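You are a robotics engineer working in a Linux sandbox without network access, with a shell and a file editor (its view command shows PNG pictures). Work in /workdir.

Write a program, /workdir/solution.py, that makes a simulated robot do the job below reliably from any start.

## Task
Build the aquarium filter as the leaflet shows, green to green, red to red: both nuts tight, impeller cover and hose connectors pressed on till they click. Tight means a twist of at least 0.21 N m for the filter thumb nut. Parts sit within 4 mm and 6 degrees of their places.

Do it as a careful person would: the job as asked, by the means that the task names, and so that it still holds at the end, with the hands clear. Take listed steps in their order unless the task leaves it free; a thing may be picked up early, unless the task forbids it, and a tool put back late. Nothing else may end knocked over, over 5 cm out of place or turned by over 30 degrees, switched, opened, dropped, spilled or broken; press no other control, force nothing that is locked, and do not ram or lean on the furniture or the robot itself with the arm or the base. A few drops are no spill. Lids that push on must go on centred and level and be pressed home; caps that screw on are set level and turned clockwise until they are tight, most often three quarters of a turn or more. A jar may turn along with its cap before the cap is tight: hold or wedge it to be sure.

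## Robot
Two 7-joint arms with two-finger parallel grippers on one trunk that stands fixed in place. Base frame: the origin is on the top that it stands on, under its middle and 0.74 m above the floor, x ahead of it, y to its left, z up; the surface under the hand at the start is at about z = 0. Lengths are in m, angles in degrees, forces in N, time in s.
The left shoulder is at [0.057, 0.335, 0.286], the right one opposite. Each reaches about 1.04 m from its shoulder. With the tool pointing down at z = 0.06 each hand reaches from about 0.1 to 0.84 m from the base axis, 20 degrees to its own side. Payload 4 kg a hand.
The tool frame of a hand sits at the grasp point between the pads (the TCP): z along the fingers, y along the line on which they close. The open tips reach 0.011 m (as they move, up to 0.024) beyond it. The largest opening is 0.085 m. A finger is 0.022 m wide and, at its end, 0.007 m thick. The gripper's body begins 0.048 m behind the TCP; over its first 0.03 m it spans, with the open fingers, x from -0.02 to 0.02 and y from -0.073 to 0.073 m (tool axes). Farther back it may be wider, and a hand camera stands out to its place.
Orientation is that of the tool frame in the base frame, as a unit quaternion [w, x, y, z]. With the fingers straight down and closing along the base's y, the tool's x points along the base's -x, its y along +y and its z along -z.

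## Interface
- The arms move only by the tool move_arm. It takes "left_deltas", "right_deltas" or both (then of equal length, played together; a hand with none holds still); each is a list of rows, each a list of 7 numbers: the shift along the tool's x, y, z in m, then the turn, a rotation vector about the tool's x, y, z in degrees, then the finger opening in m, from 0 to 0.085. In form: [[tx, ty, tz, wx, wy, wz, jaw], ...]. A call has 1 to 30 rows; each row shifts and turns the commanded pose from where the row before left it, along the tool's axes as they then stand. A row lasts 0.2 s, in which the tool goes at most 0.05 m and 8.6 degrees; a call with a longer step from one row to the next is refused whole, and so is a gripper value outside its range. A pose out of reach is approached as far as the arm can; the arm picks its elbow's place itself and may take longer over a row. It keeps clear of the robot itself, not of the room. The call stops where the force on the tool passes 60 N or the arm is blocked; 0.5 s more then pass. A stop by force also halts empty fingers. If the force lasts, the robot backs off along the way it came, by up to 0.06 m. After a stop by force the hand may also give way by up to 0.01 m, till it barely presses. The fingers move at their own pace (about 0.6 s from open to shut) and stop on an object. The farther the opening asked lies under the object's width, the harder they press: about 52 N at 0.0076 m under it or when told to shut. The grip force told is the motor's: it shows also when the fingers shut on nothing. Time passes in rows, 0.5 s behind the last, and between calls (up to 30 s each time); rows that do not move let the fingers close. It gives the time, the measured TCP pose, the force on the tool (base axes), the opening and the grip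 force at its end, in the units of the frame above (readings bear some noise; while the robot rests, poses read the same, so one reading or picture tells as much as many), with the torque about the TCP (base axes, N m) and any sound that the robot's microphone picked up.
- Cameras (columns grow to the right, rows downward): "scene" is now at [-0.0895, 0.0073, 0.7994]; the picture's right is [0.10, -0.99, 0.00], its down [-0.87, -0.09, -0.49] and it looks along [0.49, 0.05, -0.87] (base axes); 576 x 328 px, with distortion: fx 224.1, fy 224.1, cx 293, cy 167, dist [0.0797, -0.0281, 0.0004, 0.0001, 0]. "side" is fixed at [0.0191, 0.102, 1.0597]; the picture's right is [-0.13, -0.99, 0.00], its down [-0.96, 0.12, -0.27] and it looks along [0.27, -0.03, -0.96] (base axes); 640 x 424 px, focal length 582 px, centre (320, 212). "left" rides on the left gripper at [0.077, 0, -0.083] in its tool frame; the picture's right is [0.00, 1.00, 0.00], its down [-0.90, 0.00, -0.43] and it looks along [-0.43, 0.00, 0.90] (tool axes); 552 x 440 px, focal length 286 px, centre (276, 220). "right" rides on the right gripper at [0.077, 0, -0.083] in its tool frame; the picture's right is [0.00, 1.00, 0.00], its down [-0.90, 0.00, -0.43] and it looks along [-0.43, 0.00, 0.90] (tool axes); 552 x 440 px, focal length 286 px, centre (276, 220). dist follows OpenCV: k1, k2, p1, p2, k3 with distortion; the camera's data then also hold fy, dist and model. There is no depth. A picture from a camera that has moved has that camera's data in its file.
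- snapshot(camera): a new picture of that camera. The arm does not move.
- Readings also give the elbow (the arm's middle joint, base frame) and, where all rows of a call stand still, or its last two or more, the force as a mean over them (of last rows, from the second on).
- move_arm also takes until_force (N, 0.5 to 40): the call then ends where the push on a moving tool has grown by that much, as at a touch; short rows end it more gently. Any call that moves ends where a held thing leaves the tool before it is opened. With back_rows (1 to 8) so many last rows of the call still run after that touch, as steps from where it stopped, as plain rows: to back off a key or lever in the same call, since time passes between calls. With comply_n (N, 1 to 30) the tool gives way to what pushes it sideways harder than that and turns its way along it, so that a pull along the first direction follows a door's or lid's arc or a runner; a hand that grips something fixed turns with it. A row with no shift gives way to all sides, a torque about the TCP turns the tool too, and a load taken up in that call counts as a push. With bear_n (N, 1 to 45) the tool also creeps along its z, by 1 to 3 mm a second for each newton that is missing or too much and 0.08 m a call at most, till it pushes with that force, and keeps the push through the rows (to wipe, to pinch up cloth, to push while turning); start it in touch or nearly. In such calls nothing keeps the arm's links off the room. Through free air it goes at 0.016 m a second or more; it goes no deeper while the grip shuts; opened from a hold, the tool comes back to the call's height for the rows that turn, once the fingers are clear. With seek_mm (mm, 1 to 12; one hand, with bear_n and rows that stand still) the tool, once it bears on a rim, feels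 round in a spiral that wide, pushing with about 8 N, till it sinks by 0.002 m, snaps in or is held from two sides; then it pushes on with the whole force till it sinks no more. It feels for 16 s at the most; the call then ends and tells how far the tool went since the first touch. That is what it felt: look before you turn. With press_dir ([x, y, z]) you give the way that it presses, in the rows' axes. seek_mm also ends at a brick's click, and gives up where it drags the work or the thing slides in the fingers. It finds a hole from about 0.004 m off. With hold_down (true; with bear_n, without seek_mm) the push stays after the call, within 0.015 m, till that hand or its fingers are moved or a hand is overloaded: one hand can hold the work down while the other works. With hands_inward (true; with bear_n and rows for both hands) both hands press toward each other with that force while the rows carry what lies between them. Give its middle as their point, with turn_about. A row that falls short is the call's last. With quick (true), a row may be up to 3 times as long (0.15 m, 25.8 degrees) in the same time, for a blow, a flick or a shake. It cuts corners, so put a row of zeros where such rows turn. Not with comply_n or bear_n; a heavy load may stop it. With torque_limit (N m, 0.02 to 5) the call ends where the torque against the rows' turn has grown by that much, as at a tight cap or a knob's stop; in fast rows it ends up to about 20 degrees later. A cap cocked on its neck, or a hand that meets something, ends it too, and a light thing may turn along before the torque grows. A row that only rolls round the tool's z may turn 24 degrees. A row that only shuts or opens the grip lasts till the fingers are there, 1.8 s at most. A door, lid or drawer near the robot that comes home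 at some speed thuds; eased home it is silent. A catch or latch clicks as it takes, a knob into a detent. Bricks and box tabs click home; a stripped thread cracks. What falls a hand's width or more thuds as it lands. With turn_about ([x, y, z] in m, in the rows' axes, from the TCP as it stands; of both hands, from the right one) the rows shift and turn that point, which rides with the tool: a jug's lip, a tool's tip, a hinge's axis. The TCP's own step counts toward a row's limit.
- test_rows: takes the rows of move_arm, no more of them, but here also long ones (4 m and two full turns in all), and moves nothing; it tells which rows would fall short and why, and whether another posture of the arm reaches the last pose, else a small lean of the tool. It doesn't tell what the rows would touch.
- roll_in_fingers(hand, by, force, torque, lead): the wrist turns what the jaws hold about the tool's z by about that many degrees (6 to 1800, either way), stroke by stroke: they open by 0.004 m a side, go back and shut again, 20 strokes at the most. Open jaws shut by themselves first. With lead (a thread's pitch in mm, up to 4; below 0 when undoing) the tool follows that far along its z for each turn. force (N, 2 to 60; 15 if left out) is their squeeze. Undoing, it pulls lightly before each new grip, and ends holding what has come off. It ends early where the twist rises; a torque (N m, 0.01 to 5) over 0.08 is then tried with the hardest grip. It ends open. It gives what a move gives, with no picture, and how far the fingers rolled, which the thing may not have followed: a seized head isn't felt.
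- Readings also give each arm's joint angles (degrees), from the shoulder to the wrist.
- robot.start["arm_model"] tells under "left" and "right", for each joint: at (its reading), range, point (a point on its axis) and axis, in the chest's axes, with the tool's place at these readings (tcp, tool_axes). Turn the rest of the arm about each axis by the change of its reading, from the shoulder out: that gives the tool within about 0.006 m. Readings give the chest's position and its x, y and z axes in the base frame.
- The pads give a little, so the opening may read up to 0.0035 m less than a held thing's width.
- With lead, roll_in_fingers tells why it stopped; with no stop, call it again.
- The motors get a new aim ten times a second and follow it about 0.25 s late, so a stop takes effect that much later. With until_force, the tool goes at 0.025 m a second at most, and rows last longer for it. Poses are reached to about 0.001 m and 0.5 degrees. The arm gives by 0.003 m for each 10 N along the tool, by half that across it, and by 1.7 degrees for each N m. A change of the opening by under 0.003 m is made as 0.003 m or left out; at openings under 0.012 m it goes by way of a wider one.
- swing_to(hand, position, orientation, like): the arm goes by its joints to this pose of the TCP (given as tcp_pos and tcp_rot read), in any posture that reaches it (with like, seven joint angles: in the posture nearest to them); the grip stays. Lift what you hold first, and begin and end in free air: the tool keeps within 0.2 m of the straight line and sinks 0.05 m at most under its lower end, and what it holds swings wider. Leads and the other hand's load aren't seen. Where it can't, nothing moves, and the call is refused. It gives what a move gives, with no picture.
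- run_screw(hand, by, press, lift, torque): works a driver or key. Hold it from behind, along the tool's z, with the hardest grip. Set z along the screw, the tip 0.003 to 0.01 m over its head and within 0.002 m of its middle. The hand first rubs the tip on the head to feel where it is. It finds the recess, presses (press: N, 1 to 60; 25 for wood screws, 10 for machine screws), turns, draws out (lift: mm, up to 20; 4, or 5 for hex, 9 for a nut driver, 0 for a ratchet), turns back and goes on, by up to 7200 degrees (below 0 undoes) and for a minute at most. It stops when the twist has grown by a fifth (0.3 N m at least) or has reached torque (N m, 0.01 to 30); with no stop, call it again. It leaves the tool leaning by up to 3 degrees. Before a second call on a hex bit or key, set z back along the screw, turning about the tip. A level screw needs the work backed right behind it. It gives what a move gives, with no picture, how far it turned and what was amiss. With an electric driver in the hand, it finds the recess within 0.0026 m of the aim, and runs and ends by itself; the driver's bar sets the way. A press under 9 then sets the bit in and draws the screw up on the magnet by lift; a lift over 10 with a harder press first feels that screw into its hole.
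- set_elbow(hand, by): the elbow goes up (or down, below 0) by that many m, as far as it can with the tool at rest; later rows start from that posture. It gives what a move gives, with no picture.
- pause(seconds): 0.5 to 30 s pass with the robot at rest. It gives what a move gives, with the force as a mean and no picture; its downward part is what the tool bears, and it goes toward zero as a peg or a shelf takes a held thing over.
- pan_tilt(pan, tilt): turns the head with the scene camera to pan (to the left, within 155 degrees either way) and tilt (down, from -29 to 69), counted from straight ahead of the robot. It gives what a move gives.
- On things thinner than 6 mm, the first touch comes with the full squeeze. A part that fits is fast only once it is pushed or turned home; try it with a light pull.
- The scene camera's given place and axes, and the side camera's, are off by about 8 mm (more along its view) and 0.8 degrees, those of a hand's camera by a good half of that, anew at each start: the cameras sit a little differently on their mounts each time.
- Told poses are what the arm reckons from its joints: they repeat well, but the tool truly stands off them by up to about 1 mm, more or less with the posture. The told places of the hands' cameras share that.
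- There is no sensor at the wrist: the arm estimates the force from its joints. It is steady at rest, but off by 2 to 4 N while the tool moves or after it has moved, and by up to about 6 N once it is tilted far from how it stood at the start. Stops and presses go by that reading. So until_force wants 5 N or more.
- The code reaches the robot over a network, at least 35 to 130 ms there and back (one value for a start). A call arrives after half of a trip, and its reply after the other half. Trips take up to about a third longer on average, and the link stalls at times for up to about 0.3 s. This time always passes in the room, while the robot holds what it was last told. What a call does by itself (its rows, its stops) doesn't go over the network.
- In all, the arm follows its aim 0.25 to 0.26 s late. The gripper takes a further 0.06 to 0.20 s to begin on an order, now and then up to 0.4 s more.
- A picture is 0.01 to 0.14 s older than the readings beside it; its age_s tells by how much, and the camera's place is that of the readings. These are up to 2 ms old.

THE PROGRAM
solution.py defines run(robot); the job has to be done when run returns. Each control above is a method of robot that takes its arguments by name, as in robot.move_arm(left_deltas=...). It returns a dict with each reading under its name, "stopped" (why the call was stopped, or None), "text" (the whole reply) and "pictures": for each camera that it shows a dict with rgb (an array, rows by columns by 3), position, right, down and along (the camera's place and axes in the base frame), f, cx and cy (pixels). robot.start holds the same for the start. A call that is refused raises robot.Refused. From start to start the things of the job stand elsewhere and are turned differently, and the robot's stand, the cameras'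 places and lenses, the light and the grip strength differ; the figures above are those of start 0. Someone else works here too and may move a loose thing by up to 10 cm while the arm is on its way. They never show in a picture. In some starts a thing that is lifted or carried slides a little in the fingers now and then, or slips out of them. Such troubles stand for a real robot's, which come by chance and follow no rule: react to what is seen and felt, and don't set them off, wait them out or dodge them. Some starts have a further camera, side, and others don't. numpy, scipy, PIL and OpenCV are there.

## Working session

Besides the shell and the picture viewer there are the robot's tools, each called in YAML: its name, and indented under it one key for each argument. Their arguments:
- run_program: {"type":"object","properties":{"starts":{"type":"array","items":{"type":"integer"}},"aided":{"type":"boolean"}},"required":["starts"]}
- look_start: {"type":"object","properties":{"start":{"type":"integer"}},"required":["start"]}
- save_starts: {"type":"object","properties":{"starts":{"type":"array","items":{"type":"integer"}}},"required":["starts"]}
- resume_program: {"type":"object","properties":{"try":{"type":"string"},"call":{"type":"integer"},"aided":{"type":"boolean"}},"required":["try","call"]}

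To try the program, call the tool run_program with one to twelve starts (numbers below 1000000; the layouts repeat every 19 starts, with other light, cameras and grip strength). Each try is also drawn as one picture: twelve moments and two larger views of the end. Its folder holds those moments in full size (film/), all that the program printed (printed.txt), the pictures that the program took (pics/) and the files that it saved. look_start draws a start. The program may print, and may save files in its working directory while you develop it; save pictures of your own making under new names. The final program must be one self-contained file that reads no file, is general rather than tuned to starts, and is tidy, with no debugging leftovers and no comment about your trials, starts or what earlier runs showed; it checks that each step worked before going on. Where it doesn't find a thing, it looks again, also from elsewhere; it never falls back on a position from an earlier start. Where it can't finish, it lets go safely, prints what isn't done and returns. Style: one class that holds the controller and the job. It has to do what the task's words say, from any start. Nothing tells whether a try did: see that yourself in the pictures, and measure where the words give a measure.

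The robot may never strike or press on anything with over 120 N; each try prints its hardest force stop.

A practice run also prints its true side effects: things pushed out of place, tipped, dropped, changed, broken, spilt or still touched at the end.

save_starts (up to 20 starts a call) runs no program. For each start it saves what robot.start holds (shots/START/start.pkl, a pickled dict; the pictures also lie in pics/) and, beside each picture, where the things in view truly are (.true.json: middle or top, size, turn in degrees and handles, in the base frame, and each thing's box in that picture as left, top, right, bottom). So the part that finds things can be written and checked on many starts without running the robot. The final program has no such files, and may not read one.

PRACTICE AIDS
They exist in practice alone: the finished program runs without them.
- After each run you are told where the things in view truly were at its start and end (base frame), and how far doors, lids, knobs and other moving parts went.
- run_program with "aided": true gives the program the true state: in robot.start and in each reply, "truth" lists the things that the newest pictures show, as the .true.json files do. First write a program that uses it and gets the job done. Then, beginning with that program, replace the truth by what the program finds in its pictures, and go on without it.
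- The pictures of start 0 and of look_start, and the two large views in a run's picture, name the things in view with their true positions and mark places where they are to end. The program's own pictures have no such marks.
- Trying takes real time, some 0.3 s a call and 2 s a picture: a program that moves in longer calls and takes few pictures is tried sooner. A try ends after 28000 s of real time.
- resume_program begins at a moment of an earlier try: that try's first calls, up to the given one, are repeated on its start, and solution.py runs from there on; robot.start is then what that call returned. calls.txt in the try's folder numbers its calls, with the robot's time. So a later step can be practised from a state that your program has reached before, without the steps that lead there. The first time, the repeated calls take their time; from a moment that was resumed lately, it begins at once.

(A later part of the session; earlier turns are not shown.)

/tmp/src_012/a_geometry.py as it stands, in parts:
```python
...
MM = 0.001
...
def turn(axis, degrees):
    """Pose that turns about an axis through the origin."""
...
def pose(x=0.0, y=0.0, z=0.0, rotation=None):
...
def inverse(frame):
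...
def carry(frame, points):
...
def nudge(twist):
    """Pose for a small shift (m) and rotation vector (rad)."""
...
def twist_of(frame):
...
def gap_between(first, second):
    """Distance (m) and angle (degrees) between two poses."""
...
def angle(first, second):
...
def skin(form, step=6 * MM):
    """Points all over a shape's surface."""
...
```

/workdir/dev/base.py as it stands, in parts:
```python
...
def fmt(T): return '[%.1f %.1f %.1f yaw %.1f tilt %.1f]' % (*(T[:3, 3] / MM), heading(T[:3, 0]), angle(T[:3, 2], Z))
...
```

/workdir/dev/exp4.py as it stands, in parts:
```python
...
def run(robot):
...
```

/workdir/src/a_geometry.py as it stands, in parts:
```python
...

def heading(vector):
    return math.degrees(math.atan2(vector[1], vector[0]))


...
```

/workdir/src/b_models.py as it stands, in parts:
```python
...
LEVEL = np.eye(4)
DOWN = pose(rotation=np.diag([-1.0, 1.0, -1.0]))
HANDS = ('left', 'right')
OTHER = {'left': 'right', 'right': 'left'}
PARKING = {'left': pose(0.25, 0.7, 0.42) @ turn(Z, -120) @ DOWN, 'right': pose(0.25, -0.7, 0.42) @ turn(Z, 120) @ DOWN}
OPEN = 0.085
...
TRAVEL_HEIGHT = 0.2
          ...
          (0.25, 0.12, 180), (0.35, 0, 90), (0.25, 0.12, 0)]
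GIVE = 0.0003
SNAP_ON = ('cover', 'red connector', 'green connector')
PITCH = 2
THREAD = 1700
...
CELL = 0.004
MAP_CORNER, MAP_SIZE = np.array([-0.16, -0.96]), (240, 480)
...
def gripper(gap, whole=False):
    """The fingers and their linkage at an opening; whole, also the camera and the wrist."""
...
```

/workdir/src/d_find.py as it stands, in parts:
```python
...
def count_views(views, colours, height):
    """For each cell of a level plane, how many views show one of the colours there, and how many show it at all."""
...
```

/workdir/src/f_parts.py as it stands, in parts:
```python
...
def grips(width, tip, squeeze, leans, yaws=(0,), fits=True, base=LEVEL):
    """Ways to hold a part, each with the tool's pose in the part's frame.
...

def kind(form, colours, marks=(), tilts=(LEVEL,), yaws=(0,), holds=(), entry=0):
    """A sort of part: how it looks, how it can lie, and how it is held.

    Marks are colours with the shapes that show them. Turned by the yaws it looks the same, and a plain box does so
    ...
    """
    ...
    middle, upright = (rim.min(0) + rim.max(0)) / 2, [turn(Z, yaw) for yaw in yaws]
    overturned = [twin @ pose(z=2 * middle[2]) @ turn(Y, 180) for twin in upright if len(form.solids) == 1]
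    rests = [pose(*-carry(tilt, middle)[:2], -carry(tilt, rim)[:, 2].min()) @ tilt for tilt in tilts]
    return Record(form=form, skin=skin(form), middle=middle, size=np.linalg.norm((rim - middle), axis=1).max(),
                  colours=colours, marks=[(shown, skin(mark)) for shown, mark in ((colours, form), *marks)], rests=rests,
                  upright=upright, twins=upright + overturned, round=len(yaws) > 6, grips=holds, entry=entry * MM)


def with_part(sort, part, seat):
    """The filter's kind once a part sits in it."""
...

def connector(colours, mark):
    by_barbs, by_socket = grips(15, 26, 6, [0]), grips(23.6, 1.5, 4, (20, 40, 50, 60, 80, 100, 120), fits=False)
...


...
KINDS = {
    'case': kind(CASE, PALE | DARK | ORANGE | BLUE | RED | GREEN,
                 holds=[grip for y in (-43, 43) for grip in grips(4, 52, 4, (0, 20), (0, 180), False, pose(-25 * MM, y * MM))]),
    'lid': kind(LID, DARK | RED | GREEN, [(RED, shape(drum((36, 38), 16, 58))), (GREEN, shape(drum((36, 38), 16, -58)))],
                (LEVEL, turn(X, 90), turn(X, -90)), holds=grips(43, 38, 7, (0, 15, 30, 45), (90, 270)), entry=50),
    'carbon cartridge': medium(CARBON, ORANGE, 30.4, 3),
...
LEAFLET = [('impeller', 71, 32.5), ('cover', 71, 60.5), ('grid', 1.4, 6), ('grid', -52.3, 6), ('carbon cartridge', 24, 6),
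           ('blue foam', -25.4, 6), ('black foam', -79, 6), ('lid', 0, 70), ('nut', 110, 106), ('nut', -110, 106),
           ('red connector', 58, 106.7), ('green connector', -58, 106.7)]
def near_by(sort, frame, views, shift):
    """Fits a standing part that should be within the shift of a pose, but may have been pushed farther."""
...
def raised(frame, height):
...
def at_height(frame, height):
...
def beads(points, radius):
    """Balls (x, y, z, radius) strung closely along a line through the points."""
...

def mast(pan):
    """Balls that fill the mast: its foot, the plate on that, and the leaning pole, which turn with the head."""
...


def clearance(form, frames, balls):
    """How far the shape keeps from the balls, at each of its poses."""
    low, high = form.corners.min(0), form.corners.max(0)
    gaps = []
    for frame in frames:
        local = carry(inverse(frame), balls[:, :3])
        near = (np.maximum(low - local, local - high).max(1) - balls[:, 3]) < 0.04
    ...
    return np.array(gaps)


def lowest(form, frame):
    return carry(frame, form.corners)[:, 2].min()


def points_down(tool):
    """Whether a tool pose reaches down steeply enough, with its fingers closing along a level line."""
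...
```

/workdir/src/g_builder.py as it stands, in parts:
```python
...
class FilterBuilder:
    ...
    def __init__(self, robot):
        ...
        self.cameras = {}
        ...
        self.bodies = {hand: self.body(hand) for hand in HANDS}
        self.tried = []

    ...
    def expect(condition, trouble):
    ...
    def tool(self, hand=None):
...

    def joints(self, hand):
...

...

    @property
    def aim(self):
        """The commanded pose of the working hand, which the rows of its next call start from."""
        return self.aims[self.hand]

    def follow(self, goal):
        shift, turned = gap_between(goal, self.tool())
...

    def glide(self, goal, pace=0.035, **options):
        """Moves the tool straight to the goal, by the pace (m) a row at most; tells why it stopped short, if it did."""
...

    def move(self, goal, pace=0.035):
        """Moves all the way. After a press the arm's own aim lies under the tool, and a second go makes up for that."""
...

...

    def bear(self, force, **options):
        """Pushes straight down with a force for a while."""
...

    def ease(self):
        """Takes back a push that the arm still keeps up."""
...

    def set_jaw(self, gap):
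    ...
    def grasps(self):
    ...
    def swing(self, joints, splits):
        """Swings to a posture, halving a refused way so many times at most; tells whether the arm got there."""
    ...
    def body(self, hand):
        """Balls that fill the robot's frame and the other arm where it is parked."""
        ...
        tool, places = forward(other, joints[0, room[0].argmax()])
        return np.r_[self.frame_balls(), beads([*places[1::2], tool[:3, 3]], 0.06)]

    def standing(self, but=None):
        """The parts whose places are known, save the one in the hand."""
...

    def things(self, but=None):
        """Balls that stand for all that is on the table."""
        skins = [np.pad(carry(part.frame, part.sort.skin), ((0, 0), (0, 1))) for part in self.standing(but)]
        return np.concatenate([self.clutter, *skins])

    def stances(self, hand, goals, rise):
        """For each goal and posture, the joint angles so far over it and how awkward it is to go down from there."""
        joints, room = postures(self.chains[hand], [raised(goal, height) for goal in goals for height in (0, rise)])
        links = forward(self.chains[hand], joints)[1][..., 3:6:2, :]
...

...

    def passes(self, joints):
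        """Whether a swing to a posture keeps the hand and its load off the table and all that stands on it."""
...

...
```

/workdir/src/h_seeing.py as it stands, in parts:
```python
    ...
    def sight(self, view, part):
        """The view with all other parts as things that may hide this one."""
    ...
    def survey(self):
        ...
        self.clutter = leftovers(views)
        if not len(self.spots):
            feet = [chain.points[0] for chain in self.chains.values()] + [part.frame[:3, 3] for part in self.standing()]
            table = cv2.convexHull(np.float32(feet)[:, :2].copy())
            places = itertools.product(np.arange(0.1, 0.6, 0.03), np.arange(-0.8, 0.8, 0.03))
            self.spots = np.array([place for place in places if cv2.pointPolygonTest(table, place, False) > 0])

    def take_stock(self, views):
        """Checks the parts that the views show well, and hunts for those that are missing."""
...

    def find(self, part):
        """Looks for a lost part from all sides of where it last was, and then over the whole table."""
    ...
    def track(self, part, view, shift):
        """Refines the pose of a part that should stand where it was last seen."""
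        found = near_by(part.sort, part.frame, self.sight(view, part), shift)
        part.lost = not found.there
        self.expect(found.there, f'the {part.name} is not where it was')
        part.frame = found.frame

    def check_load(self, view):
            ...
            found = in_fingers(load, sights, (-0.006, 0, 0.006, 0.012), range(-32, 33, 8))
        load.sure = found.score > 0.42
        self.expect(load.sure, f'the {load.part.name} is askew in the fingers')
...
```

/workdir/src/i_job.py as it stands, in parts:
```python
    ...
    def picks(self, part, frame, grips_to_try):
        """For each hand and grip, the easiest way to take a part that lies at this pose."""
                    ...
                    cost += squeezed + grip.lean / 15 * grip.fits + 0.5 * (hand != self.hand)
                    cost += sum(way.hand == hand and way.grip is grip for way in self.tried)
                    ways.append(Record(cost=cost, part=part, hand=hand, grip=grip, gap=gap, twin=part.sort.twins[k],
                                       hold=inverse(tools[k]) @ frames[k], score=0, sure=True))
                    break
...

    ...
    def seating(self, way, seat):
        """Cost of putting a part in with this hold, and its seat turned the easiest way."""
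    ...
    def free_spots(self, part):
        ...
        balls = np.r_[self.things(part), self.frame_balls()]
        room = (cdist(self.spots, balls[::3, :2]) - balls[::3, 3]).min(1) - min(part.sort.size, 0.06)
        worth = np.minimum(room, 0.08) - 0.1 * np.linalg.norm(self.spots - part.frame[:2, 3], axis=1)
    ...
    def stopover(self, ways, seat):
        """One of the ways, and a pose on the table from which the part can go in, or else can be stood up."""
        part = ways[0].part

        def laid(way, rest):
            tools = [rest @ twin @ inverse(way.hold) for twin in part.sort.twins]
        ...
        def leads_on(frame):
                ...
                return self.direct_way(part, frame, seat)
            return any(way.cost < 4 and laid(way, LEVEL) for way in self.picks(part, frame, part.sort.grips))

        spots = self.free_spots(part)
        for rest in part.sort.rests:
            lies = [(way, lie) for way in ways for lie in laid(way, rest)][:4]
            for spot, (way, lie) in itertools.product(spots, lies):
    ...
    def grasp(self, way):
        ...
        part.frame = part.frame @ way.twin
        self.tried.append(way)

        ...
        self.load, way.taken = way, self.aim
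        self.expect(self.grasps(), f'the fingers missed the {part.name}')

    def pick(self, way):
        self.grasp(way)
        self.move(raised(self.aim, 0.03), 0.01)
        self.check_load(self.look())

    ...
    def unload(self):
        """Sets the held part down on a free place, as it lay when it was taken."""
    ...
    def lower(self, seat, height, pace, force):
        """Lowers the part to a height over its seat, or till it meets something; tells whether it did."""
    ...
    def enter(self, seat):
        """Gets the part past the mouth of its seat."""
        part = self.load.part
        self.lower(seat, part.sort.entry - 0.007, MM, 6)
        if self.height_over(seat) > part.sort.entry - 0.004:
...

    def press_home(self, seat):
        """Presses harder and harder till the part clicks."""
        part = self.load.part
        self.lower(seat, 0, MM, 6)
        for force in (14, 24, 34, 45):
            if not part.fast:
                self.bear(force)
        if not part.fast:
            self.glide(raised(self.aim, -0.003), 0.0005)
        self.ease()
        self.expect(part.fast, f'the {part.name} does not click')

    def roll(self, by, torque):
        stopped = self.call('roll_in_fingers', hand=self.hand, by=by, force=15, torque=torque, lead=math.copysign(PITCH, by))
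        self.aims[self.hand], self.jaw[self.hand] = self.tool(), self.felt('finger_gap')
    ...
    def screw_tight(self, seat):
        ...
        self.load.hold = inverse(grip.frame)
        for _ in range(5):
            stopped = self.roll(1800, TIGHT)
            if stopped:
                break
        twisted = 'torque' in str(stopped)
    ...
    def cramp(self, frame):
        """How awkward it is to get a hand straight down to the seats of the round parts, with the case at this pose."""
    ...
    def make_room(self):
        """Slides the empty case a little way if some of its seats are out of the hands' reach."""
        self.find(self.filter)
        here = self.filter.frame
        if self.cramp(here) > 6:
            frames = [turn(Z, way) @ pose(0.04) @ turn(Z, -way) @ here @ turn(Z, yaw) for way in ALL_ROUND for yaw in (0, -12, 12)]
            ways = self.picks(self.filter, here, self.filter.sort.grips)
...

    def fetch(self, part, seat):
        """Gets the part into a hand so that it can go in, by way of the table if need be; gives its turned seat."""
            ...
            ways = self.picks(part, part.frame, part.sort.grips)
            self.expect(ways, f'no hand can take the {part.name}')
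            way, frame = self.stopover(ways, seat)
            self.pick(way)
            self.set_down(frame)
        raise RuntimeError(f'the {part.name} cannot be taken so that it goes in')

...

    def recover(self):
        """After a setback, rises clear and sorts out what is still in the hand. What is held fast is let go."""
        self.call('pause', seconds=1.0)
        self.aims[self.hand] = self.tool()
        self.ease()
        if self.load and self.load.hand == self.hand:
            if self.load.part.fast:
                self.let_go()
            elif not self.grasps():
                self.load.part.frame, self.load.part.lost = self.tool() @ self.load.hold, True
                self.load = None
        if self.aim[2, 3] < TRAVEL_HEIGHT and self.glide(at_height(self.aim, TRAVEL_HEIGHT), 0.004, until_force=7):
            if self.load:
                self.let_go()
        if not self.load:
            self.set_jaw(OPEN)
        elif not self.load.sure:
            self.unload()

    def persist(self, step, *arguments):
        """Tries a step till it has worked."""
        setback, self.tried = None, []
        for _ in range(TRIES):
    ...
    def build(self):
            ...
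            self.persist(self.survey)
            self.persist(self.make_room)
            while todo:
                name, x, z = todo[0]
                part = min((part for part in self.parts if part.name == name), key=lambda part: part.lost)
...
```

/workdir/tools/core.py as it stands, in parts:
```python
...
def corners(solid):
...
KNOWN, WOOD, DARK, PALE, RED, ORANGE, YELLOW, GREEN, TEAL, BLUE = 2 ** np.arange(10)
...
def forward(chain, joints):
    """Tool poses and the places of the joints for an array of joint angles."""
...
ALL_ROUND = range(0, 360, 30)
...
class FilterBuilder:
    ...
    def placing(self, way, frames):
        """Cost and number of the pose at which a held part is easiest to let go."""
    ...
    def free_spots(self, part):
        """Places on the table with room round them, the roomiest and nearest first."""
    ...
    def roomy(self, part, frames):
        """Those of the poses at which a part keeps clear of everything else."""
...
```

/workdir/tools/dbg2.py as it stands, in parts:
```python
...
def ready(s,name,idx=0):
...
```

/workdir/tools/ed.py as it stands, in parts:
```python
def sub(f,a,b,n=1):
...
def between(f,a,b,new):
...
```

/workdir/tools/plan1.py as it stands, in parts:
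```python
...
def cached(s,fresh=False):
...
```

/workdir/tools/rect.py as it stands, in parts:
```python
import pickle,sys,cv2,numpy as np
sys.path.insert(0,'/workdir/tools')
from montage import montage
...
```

```bash
cd /workdir
python3 - <<'E'
import sys; sys.path.insert(0,'/workdir/tools')
from ed import *
# ---- geometry helpers
sub('src/a_geometry.py','''def heading(vector):''','''def rows_between(start, goal, count, jaw):
    """Rows that lead the tool straight from one pose to another."""
    twist = twist_of(inverse(start) @ goal)
    return [[*(twist[:3] @ nudge(twist * k / count)[:3, :3] / count).tolist(), *np.degrees(twist[3:] / count).tolist(), jaw]
            for k in range(count)]


def heading(vector):''')
sub('src/f_parts.py','''def lowest(form, frame):''','''def map_cells(points):
    """Rows and columns of the table's map under the points."""
    cells = np.clip((points[..., :2] - MAP_CORNER) / CELL, 0, np.subtract(MAP_SIZE, 1)).astype(int)
    return cells[..., 1], cells[..., 0]


def relief(balls, berth):
    """Map of how high the balls reach within a berth round each cell."""
    tops = np.zeros(MAP_SIZE[::-1], np.float32)
    np.maximum.at(tops, map_cells(balls), balls[:, 2] + balls[:, 3])
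    return cv2.dilate(tops, cv2.getStructuringElement(cv2.MORPH_ELLIPSE, (2 * round(berth / CELL) + 1,) * 2))


def arc(start, goal, bulge, yaw):
    """Poses at height zero on a bulging way from one pose to another, turning by the yaw about the vertical."""
    way = (goal - start)[:2, 3]
    aside = bulge * np.array([-way[1], way[0]]) / (np.linalg.norm(way) + 1e-9)
    facing = pose(rotation=start[:3, :3])
    tipping = twist_of(inverse(turn(Z, yaw) @ facing) @ pose(rotation=goal[:3, :3]))
    count = int(np.clip(max((np.linalg.norm(way) + abs(bulge)) / 0.022, gap_between(start, goal)[1] / 7, abs(yaw) / 7), 2, 26))
    return [pose(*start[:2, 3] + share * way + 4 * share * (1 - share) * aside) @ turn(Z, share * yaw) @ facing
            @ nudge(share * tipping) for share in np.linspace(0, 1, count + 1)]


def lowest(form, frame):''')
sub('src/f_parts.py','''def connector(colours, mark):''','''def lid_grips():
    """The lid would hide the case from a camera that leans over it, so such grips only serve to move it."""
    holds = grips(43, 38, 7, (0, 15, 30, 45), (90, 270))
    for grip in holds:
        grip.fits = grip.frame[2, 0] < 0.01
    return holds


def connector(colours, mark):''')
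sub('src/f_parts.py','holds=grips(43, 38, 7, (0, 15, 30, 45), (90, 270)), entry=50','holds=lid_grips(), entry=50')
sub('src/f_parts.py',"12)))], \n","12)))],\n")
# ---- controller
between('src/g_builder.py','    def glide(self, goal','    def move(self','''    def glide(self, goal, pace=0.035, via=(), **options):
        """Moves the tool straight to the goal, by the pace (m) a row at most; tells why it stopped short, if it did."""
        start, rows = self.aim, []
        for here, there in itertools.pairwise([start, *via, goal]):
            shift, turned = gap_between(here, there)
            rows += rows_between(here, there, max(1, math.ceil(max(shift / pace, turned / 7.5) - 1e-6)), self.jaw[self.hand])
        for first in range(0, len(rows), 30):
            stopped = self.call('move_arm', **{self.hand + '_deltas': rows[first:first + 30]}, **options)
            if 'left the tool' in str(stopped) and self.grasps() and not via:
                self.aims[self.hand] = self.tool()
                return self.glide(goal, pace, **options)
            if stopped:
                twist, got = twist_of(inverse(start) @ goal), (inverse(start) @ self.tool())[:3, 3]
                goal = start @ nudge(twist * (got @ twist[:3]) / (twist[:3] @ twist[:3] + 1e-12))
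                break
        self.follow(goal)
        return stopped

    def can_pass(self, poses):
        """Whether the arm can lead the tool through the poses from where it is."""
        rows = [rows_between(here, there, 1, self.jaw[self.hand])[0] for here, there in itertools.pairwise([self.aim, *poses])]
        return 'short' not in self.robot.test_rows(**{self.hand + '_deltas': rows})['text']

''')
between('src/g_builder.py','    def bear(self','    def ease(self','''    def bear(self, force, shift=(0, 0), **options):
        """Pushes straight down with a force for a while, after a level shift."""
        jaw = self.jaw[self.hand]
        rows = rows_between(self.aim, pose(*shift) @ self.aim, 1, jaw) + rows_between(LEVEL, LEVEL, 4, jaw)
        self.call('move_arm', **{self.hand + '_deltas': rows}, bear_n=force, press_dir=(-Z @ self.aim[:3, :3]).tolist(),
                  **options)
        self.aims[self.hand] = self.tool()

''')
sub('src/g_builder.py','''    def follow(self, goal):''','''    @property
    def held(self):
        """The load, if it is in the working hand."""
        return self.load if self.load and self.load.hand == self.hand else None

    def follow(self, goal):''')
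sub('src/g_builder.py','beads([*places[1::2], tool[:3, 3]], 0.06)','beads([*places[1::2], tool[:3, 3]], 0.052)')
between('src/g_builder.py','    def things(self','    def stances(','''    def things(self, but=None):
        """Balls that stand for all that is on the table; the filter counts even while it is out of sight."""
        parts = self.standing(but)
        if self.filter.lost and self.filter.frame is not None:
            parts.append(self.filter)
        return np.concatenate([self.clutter, *map(balls_on, parts)])

''')
sub('src/f_parts.py','''def mast(pan):''','''def balls_on(part):
    return np.pad(carry(part.frame, part.sort.skin), ((0, 0), (0, 1)))


def mast(pan):''')
between('src/g_builder.py','    def passes(self',None,'''    def swept(self):
        """The shapes that move with the working hand, each with its pose on the tool."""
        load = [(self.load.part.sort.form, self.load.hold)] if self.held else []
        return [(gripper(self.jaw[self.hand], True), LEVEL), *load]

    def passes(self, joints):
        """Whether a swing to a posture keeps the hand and its load off the table and all that stands on it."""
        path, balls = forward(self.chains[self.hand], np.linspace(self.joints(self.hand), joints, 30))[0], self.things()
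        balls = balls[balls[:, 2] > 0.04]
        return all(min(lowest(form, frame) for frame in path @ hold) > 0.07 and clearance(form, path @ hold, others).min() > 0.03
                   for (form, hold), others in zip(self.swept(), (balls, np.r_[balls, self.bodies[self.hand]])))

    def vault(self, goal, splits=0):
        """Rises and swings over the goal, in the easiest posture that a clear way leads to; tells whether one did."""
        for height in TRAVEL_HEIGHT + np.arange(5) * 0.04:
            if self.aim[2, 3] < height - 0.002:
                stopped = self.glide(at_height(self.aim, height))
                self.expect(not stopped, stopped)
            elif self.aim[2, 3] > height + 0.03 and max(height, goal[2, 3]) < self.aim[2, 3] - 0.15:
                continue
            (ends,), (cost,) = self.stances(self.hand, [goal], max(0, height - goal[2, 3]))
            cost = cost + np.abs(ends - self.joints(self.hand)).sum(1) / 600
            for k in np.argsort(cost)[:min(4, np.isfinite(cost).sum())]:
                if self.passes(ends[k]) and self.swing(ends[k], splits):
                    return True
        return False

    def routes(self, goal):
        """Ways to a pose straight over the goal that follow the heights of what stands below, the lowest and shortest first.

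        Loose parts get a wide berth, as someone may have moved them since they were seen.
        """
        loose = [balls_on(part) for part in self.standing(self.filter) if part.sort.grips]
        tops = np.maximum(relief(self.things(), 0.028), relief(np.concatenate([np.zeros((0, 4)), *loose]), 0.1))
        tops += 0.02 if self.held and self.held.sure else 0.08
        points = np.concatenate([carry(hold, np.r_[form.corners, skin(form, 0.015)]) for form, hold in self.swept()])
        least = (heading(goal[:3, 1]) - heading(self.aim[:3, 1]) + 180) % 360 - 180
        yaws, routes = [yaw for yaw in (least - 360, least, least + 360) if abs(yaw) < 330], []
        for yaw, bulge in itertools.product(yaws, (0, 0.08, -0.08, 0.2, -0.2, 0.35, -0.35)):
            flat = arc(self.aim, goal, bulge, yaw)
            swept = np.array([carry(frame, points) for frame in flat])
            heights = ndimage.maximum_filter1d((tops[map_cells(swept)] - swept[..., 2]).max(1), 3)
            heights[-1] = max(heights[-1], goal[2, 3])
            for floor in (0, TRAVEL_HEIGHT):
                route = np.array([raised(frame, max(height, floor)) for frame, height in zip(flat, heights)])
                places = route[:, :3, 3]
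                routes.append((np.linalg.norm(np.diff(places, axis=0), axis=1) @ (0.05 + places[1:, 2]) + abs(yaw) / 1e4, route))
        return [route for _, route in sorted(routes, key=lambda pair: pair[0])]

    def convey(self, goal):
        """Glides over the goal by the best route that keeps off the robot and that the arm can go; tells whether one did."""
        for route in self.routes(goal):
            rooms = [clearance(form, route @ hold, self.bodies[self.hand]) for form, hold in self.swept()]
            if all(room.min() > min(0.02, room[0], room[-1]) - MM for room in rooms) and self.can_pass([*route, goal]):
                stopped = self.glide(route[-1], 0.025, list(route[:-1]))
                self.expect(not stopped, stopped)
                return gap_between(route[-1], self.tool())[0] < 0.01
        return False

    def cross(self, goal):
        """Brings the hand straight over the goal; a load is kept low if it can be."""
        first, second = (self.convey, self.vault) if self.held else (self.vault, self.convey)
        self.expect(first(goal) or second(goal) or self.vault(goal, 2), f'the {self.hand} hand finds no way')
''')
sub('src/g_builder.py','''            elif self.aim[2, 3] > height + 0.03 and max(height, goal[2, 3]) < self.aim[2, 3] - 0.15:
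                continue
''','')
sub('src/h_seeing.py','load.sure = found.score > 0.42','load.sure = found.score > 0.36')
sub('src/h_seeing.py','''        found = near_by(part.sort, part.frame, self.sight(view, part), shift)
        part.lost = not found.there
        self.expect(found.there, f'the {part.name} is not where it was')
        part.frame = found.frame
''','''        sights = self.sight(view, part)
        found = near_by(part.sort, part.frame, sights, shift)
        part.lost = not found.there
        self.expect(found.there, f'the {part.name} is not where it was')
        part.frame = found.frame
        if part.name == 'nut':
            other = near_by(part.sort, part.frame @ overturned(part.sort.middle), sights, shift)
            if other.worth > found.worth + 0.08:
                part.frame = other.frame
                raise RuntimeError('the nut lies the other way round')
''')
sub('src/f_parts.py','''    overturned = [twin @ pose(z=2 * middle[2]) @ turn(Y, 180) for twin in upright if len(form.solids) == 1]
''','''    twins = upright + [twin @ overturned(middle) for twin in upright if len(form.solids) == 1]
''')
sub('src/f_parts.py','twins=upright + overturned,','twins=twins,')
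sub('src/f_parts.py','def kind(form,','''def overturned(middle):
    return pose(z=2 * middle[2]) @ turn(Y, 180)


def kind(form,''')
# ---- job
sub('src/i_job.py','cost += sum(way.hand == hand and way.grip is grip for way in self.tried)','cost += 2 * sum(way.hand == hand and way.grip is grip for way in self.failed)')
sub('src/i_job.py','self.tried.append(way)','self.failed.append(way)')
sub('src/i_job.py','''        self.expect(self.grasps(), f'the fingers missed the {part.name}')
''','''        self.expect(self.grasps(), f'the fingers missed the {part.name}')
        self.failed = []
''')
sub('src/i_job.py','setback, self.tried = None, []','setback = None')
sub('src/g_builder.py','self.tried = []','self.failed = []')
sub('src/i_job.py','score=0, sure=True))','score=0, sure=True, entered=False))')
sub('src/i_job.py','        for rest in part.sort.rests:\n','        for rest in part.sort.rests[:1 if part.frame[2, 2] > 0.9 else None]:\n')
sub('src/i_job.py','''        part = self.load.part
        self.lower(seat, part.sort.entry - 0.007, MM, 6)''','''        part, self.load.entered = self.load.part, True
        self.lower(seat, part.sort.entry - 0.007, MM, 6)''')
sub('src/i_job.py','''                self.grasp(way)
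                return self.standing_in''','''                self.grasp(way)
                way.entered = True
                return self.standing_in''')
between('src/i_job.py','    def press_home(self','    def roll(self','''    def press_home(self, seat):
        """Presses harder and harder till the part clicks. The arm bows outward under load, which is taken back each time."""
        part = self.load.part
        self.lower(seat, 0, MM, 6)
        centre = self.tool()[:2, 3]
        for force in (10, 15, 20, 25, 30, 35, 40, 45, 45):
            if not part.fast:
                self.bear(force, np.clip(centre - self.tool()[:2, 3], -0.002, 0.002))
        if not part.fast:
            self.glide(raised(self.aim, -0.003), 0.0005)
        self.ease()
        self.expect(part.fast, f'the {part.name} does not click')

''')
sub('src/i_job.py','''    def fetch(self, part, seat):''','''    def turn_head(self, part):
        """Turns the mast's plate off a part close by, if nothing stands in its sweep; tells whether it did."""
        (pan, tilt), place = self.reading['head pan, tilt'], part.frame[:2, 3]
        goal = float(np.clip(heading(place) - math.copysign(90, place[1]), -80, 80))
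        if np.linalg.norm(place) > 0.16 or abs(goal - pan) < 10:
            return False
        sweep = np.concatenate([mast(turned) for turned in np.linspace(pan, goal, 10)])
        sweep, things = sweep[abs(sweep[:, 2] - 0.1) < MM], self.things()
        if (cdist(things[:, :3], sweep[:, :3]) - sweep[:, 3]).min() < 0:
            return False
        self.call('pan_tilt', pan=goal, tilt=min(tilt, 60))
        self.bodies = {hand: self.body(hand) for hand in HANDS}
        return True

    def move_aside(self, part):
        """Puts a part on a free place; tells whether a hand could take it."""
        ways = self.picks(part, part.frame, part.sort.grips)
        if ways:
            self.pick(ways[0])
            self.unload()
        return bool(ways)

    def make_way(self, part):
        """Frees a part that no hand can get at, from the mast's plate or else from its nearest neighbour."""
        def apart(other):
            return cdist(balls_on(other), balls_on(part)).min()

        neighbours = [other for other in self.standing(part) if other.name not in ('case', 'stand', 'grid') and apart(other) < 0.1]
        freed = self.turn_head(part) or any(self.move_aside(other) for other in sorted(neighbours, key=apart))
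        self.expect(freed, f'no hand can take the {part.name}')

    def shut_in(self, part):
        """Whether no hand could take a part once the filter is closed."""
        closed = with_part(self.filter.sort, KINDS['lid'], pose(z=RIM))
        parts, self.parts = self.parts, [Record(sort=closed, frame=self.filter.frame, lost=False)]
        takeable = any(way.cost < 12 for grip in part.sort.grips for way in self.picks(part, part.frame, [grip]))
        self.parts = parts
        return not takeable

    def clear_round_case(self):
        """Moves aside those of the last parts that lie too close by the case."""
        self.find(self.filter)
        for part in [part for part in self.parts if part.name in ('nut', 'red connector', 'green connector')]:
            if self.load:
                self.unload()
            self.find(part)
            for _ in range(3):
                if self.shut_in(part) and not self.move_aside(part):
                    self.make_way(part)

    def fetch(self, part, seat):''')
sub('src/i_job.py','''            self.expect(ways, f'no hand can take the {part.name}')
            way, frame = self.stopover(ways, seat)
            self.pick(way)
            self.set_down(frame)
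''','''            if ways:
                way, frame = self.stopover(ways, seat)
                self.pick(way)
                self.set_down(frame)
            else:
                self.make_way(part)
''')
sub('src/i_job.py','''        for _ in range(5):
            self.find(self.filter)
            if self.load:
''','''        for _ in range(7):
            self.find(self.filter)
            if self.load:
''')
sub('src/i_job.py','''        self.find(self.filter)
        if not self.load:
            self.find(part)
''','''        if self.load and self.load.part is not part:
            self.unload()
        self.find(self.filter)
        if not self.load:
            self.find(part)
''')
between('src/i_job.py','    def recover(self):','    def persist(','''    def recover(self):
        """After a setback, sorts out what is still in the hand and gets clear. What is held fast is let go."""
        self.call('pause', seconds=1.0)
        self.aims[self.hand] = self.tool()
        self.ease()
        load = self.held
        if load and not load.part.fast and not self.grasps():
            load.part.frame, load.part.lost, self.load = self.tool() @ load.hold, True, None
        elif load and load.entered:
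            load.entered = False
            if load.part.fast or self.glide(raised(self.aim, load.part.sort.entry + 0.01), 0.004, until_force=7):
                self.let_go()
        if not self.held:
            self.glide(at_height(self.aim, max(self.aim[2, 3], TRAVEL_HEIGHT)), 0.015)
            self.set_jaw(OPEN)
        if self.load and not self.load.sure:
            self.unload()

''')
sub('src/i_job.py','''            self.persist(self.make_room)
''','''            self.persist(self.make_room)
            self.persist(self.clear_round_case)
''')
sub('src/b_models.py','GIVE = 0.0003\n','GIVE = 0.0003\nRIM = 0.07\n')
sub('src/b_models.py',"PARKING = {'left': pose(0.25, 0.7, 0.42) @ turn(Z, -120) @ DOWN, 'right': pose(0.25, -0.7, 0.42) @ turn(Z, 120) @ DOWN}","PARKING = {'left': pose(0.15, 0.72, 0.42) @ turn(Z, -105) @ DOWN, 'right': pose(0.15, -0.72, 0.42) @ turn(Z, 105) @ DOWN}")
E
cat > tools/plan1.py.new <<'E'
E
rm tools/plan1.py.new
python3 - <<'E'
import sys; sys.path.insert(0,'/workdir/tools')
from ed import *
between('tools/plan1.py','def plan(b,s):','if __name__','''class Dry(FilterBuilder):
    """Plans with instant moves."""
    def call(self,control,**k):
        if control=='pan_tilt': self.reading['head pan, tilt']=[k['pan'],60]; self.txt+=' pan%d'%k['pan']
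    def grasp(self,way):
        way.part.frame=way.part.frame@way.twin; self.hand=way.hand; self.load=way; way.taken=way.part.frame@inverse(way.hold); self.aims[way.hand]=way.taken
        self.txt+=' %s%s%d %.1f'%('' if way.part.name==self.now else way.part.name[:5]+':',way.hand[0],way.grip.lean,way.cost)
    pick=grasp
    def move(self,goal,pace=0): self.aims[self.hand]=goal
    def let_go(self): self.load.part.frame=self.aim@self.load.hold; self.load=None
    def look(self): pass
    def track(self,*a): pass
    def set_down(self,frame): self.load.part.frame=frame; self.load=None; self.txt+='>t%.0f'%angle(frame[:3,2],Z)
def plan(b,s):
    b.__class__=Dry; b.txt='cramp %.1f'%b.cramp(b.filter.frame); b.now=''; t0=time.process_time()
    try: b.make_room(); b.clear_round_case()
    except RuntimeError as e: b.txt+=' ***%s'%e
    b.txt+=' %.1f %.0fs'%(b.cramp(b.filter.frame),time.process_time()-t0)
    for name,x,z in LEAFLET:
        t=time.process_time(); part=[p for p in b.parts if p.name==name][0]; seat=pose(x*MM,0,z*MM); b.txt+='|'+name[:5]; b.now=name
        try: b.fetch(part,seat); b.txt+='+%.1f'%b.seating(b.load,seat)[0]
        except RuntimeError as e: b.txt+=' ***%s'%e
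        b.load=None; b.parts=[p for p in b.parts if p is not part]; b.filter.sort=with_part(b.filter.sort,part.sort,seat); dt=time.process_time()-t
        b.txt+=' %.0fs'%dt if dt>5 else ''
    print(s,b.txt,'total %.0fs'%(time.process_time()-t0),flush=True)
''')
E
export OMP_NUM_THREADS=1; (python3 tools/plan1.py 27 19 20 21 22 23 24 25 26 > /tmp/p1.txt 2>&1 &) ; time python3 tools/plan1.py 28 29 30 31 32 33 34 35 36 37 > /tmp/p2.txt; sleep 5; cat /tmp/p1.txt /tmp/p2.txt
```

```text
27 cramp 12.8 case:r20 1.5 1.2 10s|impel l0 1.7+6.8|cover r55 3.6>t0 l0 1.8+2.5|grid l15 3.5+2.3|grid r0 1.7+3.4|carbo l0 1.7+2.3|blue  l0 1.4+2.2|black l15 4.7+2.2|lid l15 3.3+1.6|nut l20 1.4>t0 l0 1.4+2.3|nut l0 3.0+2.2|red c r60 1.6>t0 r0 2.7+3.3|green r40 2.6>t0 r0 2.7+2.0 total 25s
19 cramp 1.2 1.2 2s|impel r0 1.3+6.8|cover l0 1.7+2.4|grid l0 3.7+2.3|grid r15 2.7+2.3|carbo l0 1.6+2.2|blue  l0 2.2+2.5|black l0 1.2+3.1|lid l0 1.4+1.4|nut l0 1.2+2.2|nut l0 1.2+3.1|red c r60 2.0>t0 l0 1.8+1.3|green l60 6.0>t0 l0 1.2+1.5 total 11s
20 cramp 1.2 1.2 2s|impel r0 2.2+6.8|cover l0 1.7+2.4|grid r15 2.8+2.3|grid r30 3.3+2.5|carbo r0 1.3+2.2|blue  r0 1.7+2.1|black l15 2.6+2.3|lid l0 1.2+1.4|nut l0 1.8+2.2|nut r0 2.2+2.3|red c l100 1.9>t101 r60 2.2>t0 l0 1.7+1.3|green l60 22.3>t0 l0 1.2+1.6 total 13s
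21 cramp 2.8 2.8 2s|impel r0 2.5+8.0|cover r45 1.1>t0 r0 3.2+3.5|grid r15 3.9+2.3|grid r15 4.5+2.3|carbo r0 2.1+2.7|blue  r0 1.6+2.2|black r0 1.2+2.2|lid r0 1.6+1.6|nut r0 1.3+3.9|nut r0 1.2+2.3|red c r120 1.3>t101 r60 1.3>t0 r0 1.2+1.7 7s|green r120 3.2>t101 l60 2.0>t0 r0 4.0+1.4 5s total 23s
22 cramp 1.2 1.2 2s|impel l0 1.6+6.7|cover l0 1.2+2.4|grid r15 2.8+2.4|grid r15 2.2+2.4|carbo r0 2.2+2.4|blue  r0 1.2+2.3|black r15 2.5+2.3|lid l0 1.9+2.0|nut l0 1.4+2.2|nut r0 2.3+2.2|red c r0 1.1>t101 r60 2.1>t0 l0 2.3+1.3|green l60 1.3>t0 l0 1.2+2.4 total 13s
23 cramp 1.2 1.2 2s|impel r105 5.5>t76 r55 3.4>t0 r0 1.3+8.5|cover l0 6.5+2.5|grid r0 1.8+3.1|grid r0 1.3+2.4|carbo l0 1.8+2.2|blue  l0 1.7+2.1|black l0 1.2+2.1|lid l0 1.9+1.6|nut r0 3.2+3.9|nut l0 3.7+2.2|red c r60 1.6>t0 r0 3.4+2.3|green r80 1.1>t101 r60 2.2>t0 r0 2.1+1.3 total 15s
24 cramp 1.2 1.2 3s|impel r0 1.6+8.4|cover l0 1.8+2.5|grid r0 1.7+2.9|grid r0 1.2+2.3|carbo l0 1.7+2.2|blue  l15 3.5+2.1|black r0 1.9+2.2|lid r0 1.6+1.8|nut l0 1.8+2.3|nut l0 2.6+3.5|red c l15 1.3>t101 l60 1.4>t0 l0 3.1+1.3|green l15 2.0>t101 r60 2.3>t0 l0 1.7+1.4 total 16s
25 cramp 1.2 1.2 3s|impel r0 1.3+7.2|cover l0 3.6+2.5|grid r0 2.1+2.2|grid r15 2.2+2.3|carbo l15 2.8+2.5|blue  l0 1.1+2.2|black l0 1.2+2.2|lid l0 1.5+1.5|nut l0 1.2+2.2|nut r0 4.0+2.2|red c l60 2.2>t0 l0 1.2+1.3|green l0 1.2>t101 l40 3.5>t0 l0 2.4+1.3 total 14s
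26 cramp 1.2 1.2 3s|impel r0 1.3+7.6|cover l0 1.8+2.5|grid r0 2.1+2.2|grid r15 2.5+2.2|carbo r0 3.9+2.5|blue  r0 1.2+2.1|black l0 1.8+2.1|lid l0 1.3+1.6|nut r0 2.0+3.2|nut l0 2.0+2.3|red c l15 1.4>t101 l40 2.7>t0 l0 1.2+1.3 28s|green r60 2.3>t0 l0 1.8+1.3 total 40s
28 cramp 1.7 1.7 2s|impel r0 1.2+8.1|cover r35 1.2>t0 r0 1.2+3.6|grid r0 1.3+3.0|grid r0 1.7+2.5|carbo l0 1.7+2.2|blue  l0 1.6+2.1|black l0 1.2+2.1|lid l0 1.4+1.6|nut l0 3.3+2.8|nut l0 1.3+2.2|red c l60 1.4>t101 l60 2.3>t0 l0 1.2+1.3|green r40 2.6>t0 r0 3.4+1.3 total 15s
29 cramp 1.2 1.2 3s|impel l0 4.3+6.8|cover l0 1.1+2.5|grid r0 1.7+3.4|grid r0 1.2+2.6|carbo r15 2.5+3.1|blue  r0 1.2+2.9|black l0 1.7+2.1|lid l0 1.2+1.5|nut l0 2.6+2.3|nut l0 6.0+2.2|red c r60 2.0>t0 l0 1.7+1.3|green l60 4.6>t0 r0 3.9+1.3 total 14s
30 cramp 1.2 1.2 2s|impel pan70 carbo:r30 1.5 ***there is no place to set the carbon cartridge down 8s|cover r45 1.0>t0 l0 1.7+2.5|grid r0 2.1+2.8|grid r0 1.2+2.2|carbo l0 3.0+2.2|blue  r0 1.7+2.3|black l0 1.7+2.5|lid l0 1.4+1.5|nut l0 1.2+2.3|nut l0 1.7+2.7|red c l15 3.3>t101 r60 1.8>t0 l0 1.8+1.3|green r40 2.5>t0 l0 1.8+1.3 total 23s
31 cramp 1.7 1.7 3s|impel l0 2.4+7.0|cover l0 1.2+2.5|grid r15 3.1+2.6|grid r15 2.2+2.5|carbo r0 1.2+2.3|blue  r0 1.5+2.2|black l0 1.7+2.6|lid r0 1.6+1.5|nut r0 2.9+2.2|nut l0 1.7+3.3|red c l40 2.9>t0 l0 1.2+1.3|green l60 1.3>t0 l0 2.6+1.3 total 12s
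32 cramp 3.4 green:l100 10.3>t101 3.4 5s|impel r0 1.9+9.2|cover r45 1.6>t0 r0 2.8+4.8|grid l0 1.7+2.3|grid l0 1.2+2.2|carbo l0 1.3+3.2|blue  l0 3.0+2.1|black l0 1.3+2.1|lid r0 2.4+3.5|nut r0 1.2+4.1|nut r0 3.2+3.1|red c r60 8.7>t0 r0 2.8+3.1|green l100 1.8>t101 l60 2.9>t0 l0 1.2+1.3 6s total 21s
33 cramp 1.2 1.2 4s|impel l0 1.7+6.8|cover l0 5.8+2.5|grid l0 2.5+2.2|grid r0 1.9+2.2|carbo r0 1.3+2.4|blue  r0 1.4+2.1|black r45 1.4>t0 r0 1.2+2.1|lid r0 1.1+1.5|nut r0 1.2+3.2|nut l0 1.7+2.4|red c r15 2.0>t101 l60 3.1>t0 l0 1.2+1.3 33s|green r60 1.5>t0 l0 3.6+1.3 total 48s
34 cramp 1.2 1.2 3s|impel r0 2.0+7.8|cover r0 1.2+3.4|grid r0 1.4+2.2|grid r15 2.2+2.8|carbo l0 2.3+2.3|blue  r0 1.9+2.1|black l0 1.8+2.6|lid l0 1.3+1.5|nut r0 2.5+3.6|nut l0 1.7+2.6|red c l15 1.2>t101 l60 1.4>t0 r0 2.1+1.6|green l15 2.9>t101 l60 2.0>t0 l0 1.2+1.3 total 17s
35 cramp 1.2 1.2 2s|impel l0 1.7+6.7|cover l0 2.6+2.5|grid r0 1.7+3.1|grid r0 2.1+2.5|carbo l0 1.8+2.2|blue  r0 1.9+2.7|black l0 1.6+2.3|lid l30 3.8+1.6|nut l0 1.6+2.3|nut l0 1.5+2.7|red c r60 3.3>t0 r0 1.1+2.2|green r120 1.3>t101 r60 1.6>t0 r0 1.1+1.3 total 12s
36 cramp 1.2 1.2 3s|impel r0 1.2+6.8|cover l0 3.3+2.4|grid r0 2.2+2.3|grid r0 1.2+2.4|carbo l0 1.8+2.5|blue  l0 1.2+2.9|black l0 1.2+3.4|lid l15 2.4+1.4|nut l20 1.2>t0 l0 1.2+2.2|nut l0 1.2+3.2|red c l60 1.7>t0 l0 1.2+1.3|green r40 4.9>t0 l0 1.7+1.9 total 15s
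37 cramp 1.2 1.2 2s|impel l0 1.6+6.7|cover l0 2.3+2.5|grid r0 2.1+2.3|grid r15 2.5+2.2|carbo l0 2.6+2.2|blue  l0 1.2+2.1|black l0 1.1+2.3|lid r0 1.6+1.7|nut l0 2.4+2.3|nut l0 1.2+2.5|red c r40 2.7>t0 l0 3.1+1.3|green l100 1.9>t101 r60 2.3>t0 l0 1.7+1.3 total 12s
real	3m11.346s
user	3m9.003s
sys	0m1.329s
```

```bash
cd /workdir && export OMP_NUM_THREADS=1; cat > /tmp/t3.py <<'E'
import sys; sys.path.insert(0,'/workdir/tools')
from plan1 import *
b=cached(30); b.__class__=Dry; b.txt=''; b.now=''
p=[q for q in b.parts if q.name=='carbon cartridge'][0]
ways=b.picks(p,p.frame,p.sort.grips); print([(w.hand,w.grip.lean,w.grip.fits,round(w.cost,1)) for w in ways][:8])
b.grasp(ways[0]); print(np.round(b.free_spots(p),2), fmt(p.frame))
held=b.load.taken@b.load.hold; lie = pose(*-carry(held, p.sort.middle)[:2], -lowest(p.sort.form, held)) @ held; print(fmt(lie))
for spot in b.free_spots(p):
    fr=b.roomy(p,[pose(*spot)@turn(Z,y)@lie for y in ALL_ROUND]); print(len(fr),b.placing(b.load,[raised(f,0.01) for f in fr]))
import cProfile,pstats
from dbg2 import ready
b,p,seat=ready(33,'red connector'); b.__class__=Dry; b.txt=''; b.now=''
cProfile.run('b.fetch(p,seat)','/tmp/prof'); pstats.Stats('/tmp/prof').sort_stats('cumtime').print_stats(16)
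E
python3 /tmp/t3.py | cut -c1-150
```

```text
[('left', 0, False, np.float64(1.8)), ('left', 0, True, np.float64(1.9)), ('right', 30, False, np.float64(2.1)), ('left', 15, True, np.float64(2.8)), 
[[0.1  0.07]] [89.4 -108.0 0.0 yaw -15.5 tilt 0.0]
[-0.0 0.0 0.0 yaw -15.5 tilt 0.0]
12 (np.float64(2.954267617472178), 0)
Sun Jan  3 01:33:33 2027    /tmp/prof

         15067397 function calls in 37.535 seconds

   Ordered by: cumulative time
   List reduced from 170 to 16 due to restriction <16>

   ncalls  tottime  percall  cumtime  percall filename:lineno(function)
        1    0.000    0.000   37.535   37.535 {built-in method builtins.exec}
        1    0.000    0.000   37.535   37.535 <string>:1(<module>)
        1    0.000    0.000   37.535   37.535 /workdir/tools/core.py:1586(fetch)
     2455    0.056    0.000   36.888    0.015 /workdir/tools/core.py:1035(easiest)
        2    0.002    0.001   34.064   17.032 /workdir/tools/core.py:1309(stopover)
       40    0.069    0.002   34.053    0.851 /workdir/tools/core.py:1260(picks)
       35    0.001    0.000   30.741    0.878 /workdir/tools/core.py:1317(leads_on)
     1953    3.854    0.002   25.959    0.013 /workdir/tools/core.py:824(clearance)
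   112314   17.089    0.000   17.089    0.000 {method 'reduce' of 'numpy.ufunc' objects}
    23694    0.015    0.000   14.801    0.001 {method 'max' of 'numpy.ndarray' objects}
     2015    0.202    0.000   10.231    0.005 /workdir/tools/core.py:1024(stances)
     9863    1.457    0.000   10.147    0.001 /workdir/tools/core.py:169(distance)
     2015    0.981    0.000    8.386    0.004 /workdir/tools/core.py:635(postures)
    92690    1.385    0.000    4.912    0.000 /workdir/tools/core.py:605(spins)
```

```bash
cd /workdir && export OMP_NUM_THREADS=1; python3 - <<'E'
import sys; sys.path.insert(0,'/workdir/tools')
from ed import *
sub('src/f_parts.py','''    low, high = form.corners.min(0), form.corners.max(0)
    gaps = []
    for frame in frames:
''','''    if not len(frames):
        return np.zeros(0)
    swept = np.concatenate([carry(frame, form.corners) for frame in frames])
    for axis in (1, 0, 2):
        balls = balls[abs(balls[:, axis] - np.clip(balls[:, axis], swept[:, axis].min(), swept[:, axis].max())) < balls[:, 3] + 0.04]
    low, high, gaps = form.corners.min(0), form.corners.max(0), []
    for frame in frames:
''')
between('src/h_seeing.py','''        if not len(self.spots):''','    def take_stock','''        if not len(self.spots):
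            feet = [chain.points[0] for chain in self.chains.values()] + [part.frame[:3, 3] for part in self.standing()]
            self.spots = table_spots(views, feet)

''')
open('/workdir/src/d_find.py','a').write('''

def table_spots(views, feet):
    """Places that are surely on the table: among its things, or close by them where the views show bare wood."""
    hull = cv2.convexHull(np.float32(feet)[:, :2].copy())
    wood, seen = count_views(views, WOOD, 0)
    bare = cv2.blur(np.float32(wood > 0.5 * seen + 0.5), (31, 31))
    places = itertools.product(np.arange(0.1, 0.6, 0.03), np.arange(-0.8, 0.8, 0.03))
    return np.array([place for place in places
                     if cv2.pointPolygonTest(hull, place, True) > (-0.13 if bare[map_cells(np.array(place))] > 0.9 else 0)])
''')
sub('src/i_job.py','min(part.sort.size, 0.06)','min(part.sort.size, 0.045)')
sub('src/i_job.py','''            return any(way.cost < 4 and laid(way, LEVEL) for way in self.picks(part, frame, part.sort.grips))
''','''            return any(way.cost < 4 and laid(way, LEVEL) for way in self.picks(part, frame, righting))
''')
sub('src/i_job.py','''        part = ways[0].part

        def laid''','''        part, ways = ways[0].part, [way for way in ways if way.cost < ways[0].cost + 7]
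        righting = [grip for grip in part.sort.grips if points_down(grip.frame) and lowest(gripper(OPEN, True), grip.frame) > -0.01]

        def laid''')
E
python3 - <<'E'
import sys; sys.path.insert(0,'/workdir/tools')
from lib import *
for n,k in KINDS.items():
    print(n,[(g.lean,round(g.width*1e3),round(lowest(gripper(min(OPEN,g.width+.018),True),g.frame)*1e3),round(lowest(gripper(OPEN,True),g.frame)*1e3)) for g in k.grips if points_down(g.frame)])
E
```

```text
case [(20, 4, 52, 64), (0, 4, 52, 65), (20, 4, 52, 64), (20, 4, 52, 64), (0, 4, 52, 65), (20, 4, 52, 64), (20, 4, 52, 64), (0, 4, 52, 65), (20, 4, 52, 64), (20, 4, 52, 64), (0, 4, 52, 65), (20, 4, 52, 64)]
lid [(45, 43, 40, 40), (30, 43, 41, 48), (15, 43, 41, 49), (0, 43, 41, 49), (15, 43, 41, 49), (30, 43, 41, 48), (45, 43, 40, 46), (45, 43, 40, 40), (30, 43, 41, 48), (15, 43, 41, 49), (0, 43, 41, 49), (15, 43, 41, 49), (30, 43, 41, 48), (45, 43, 40, 46)]
carbon cartridge [(45, 79, 65, 65), (30, 79, 72, 72), (15, 79, 72, 72), (0, 79, 72, 72), (15, 79, 72, 72), (30, 79, 72, 72), (45, 79, 72, 72), (60, 79, 25, 25), (60, 79, 61, 61), (60, 30, 35, 35), (45, 30, 67, 68), (30, 30, 67, 76), (0, 30, 67, 78), (30, 30, 67, 76), (45, 30, 67, 74), (60, 30, 66, 71)]
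blue foam [(45, 79, 65, 65), (30, 79, 72, 72), (15, 79, 72, 72), (0, 79, 72, 72), (15, 79, 72, 72), (30, 79, 72, 72), (45, 79, 72, 72), (60, 79, 25, 25), (60, 79, 61, 61), (60, 39, 35, 35), (45, 39, 67, 67), (30, 39, 68, 75), (0, 39, 68, 77), (30, 39, 68, 75), (45, 39, 67, 73), (60, 39, 67, 71)]
black foam [(45, 79, 65, 65), (30, 79, 72, 72), (15, 79, 72, 72), (0, 79, 72, 72), (15, 79, 72, 72), (30, 79, 72, 72), (45, 79, 72, 72), (60, 79, 25, 25), (60, 79, 61, 61), (60, 39, 35, 35), (45, 39, 67, 67), (30, 39, 68, 75), (0, 39, 68, 77), (30, 39, 68, 75), (45, 39, 67, 73), (60, 39, 67, 71)]
stand []
grid [(45, 80, 65, 65), (30, 80, 72, 72), (15, 80, 72, 72), (0, 80, 72, 72), (15, 80, 72, 72), (30, 80, 72, 72), (45, 80, 71, 71)]
cover [(0, 16, 23, 35), (55, 44, -18, -18), (45, 44, 3, 3), (35, 44, 4, 10), (20, 44, 5, 12), (20, 44, 5, 12), (35, 44, 4, 10), (45, 44, 4, 9), (55, 44, 4, 8)]
nut [(0, 27, 6, 17), (55, 27, -17, -17), (45, 27, 3, 4), (35, 27, 3, 12), (20, 27, 3, 14), (20, 27, 3, 14), (35, 27, 3, 12), (45, 27, 3, 11), (55, 27, 3, 9)]
impeller [(0, 26, 38, 49), (55, 28, 1, 1), (45, 28, 21, 23), (35, 28, 22, 30), (20, 28, 22, 32), (20, 28, 22, 32), (35, 28, 22, 30), (45, 28, 21, 29), (55, 28, 21, 27)]
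red connector [(0, 15, 27, 39), (60, 24, -28, -28), (50, 24, -6, -6), (40, 24, 3, 11), (20, 24, 3, 14), (20, 24, 3, 14), (40, 24, 3, 11), (50, 24, 3, 10), (60, 24, 2, 8)]
green connector [(0, 15, 27, 39), (60, 24, -28, -28), (50, 24, -6, -6), (40, 24, 3, 11), (20, 24, 3, 14), (20, 24, 3, 14), (40, 24, 3, 11), (50, 24, 3, 10), (60, 24, 2, 8)]
```

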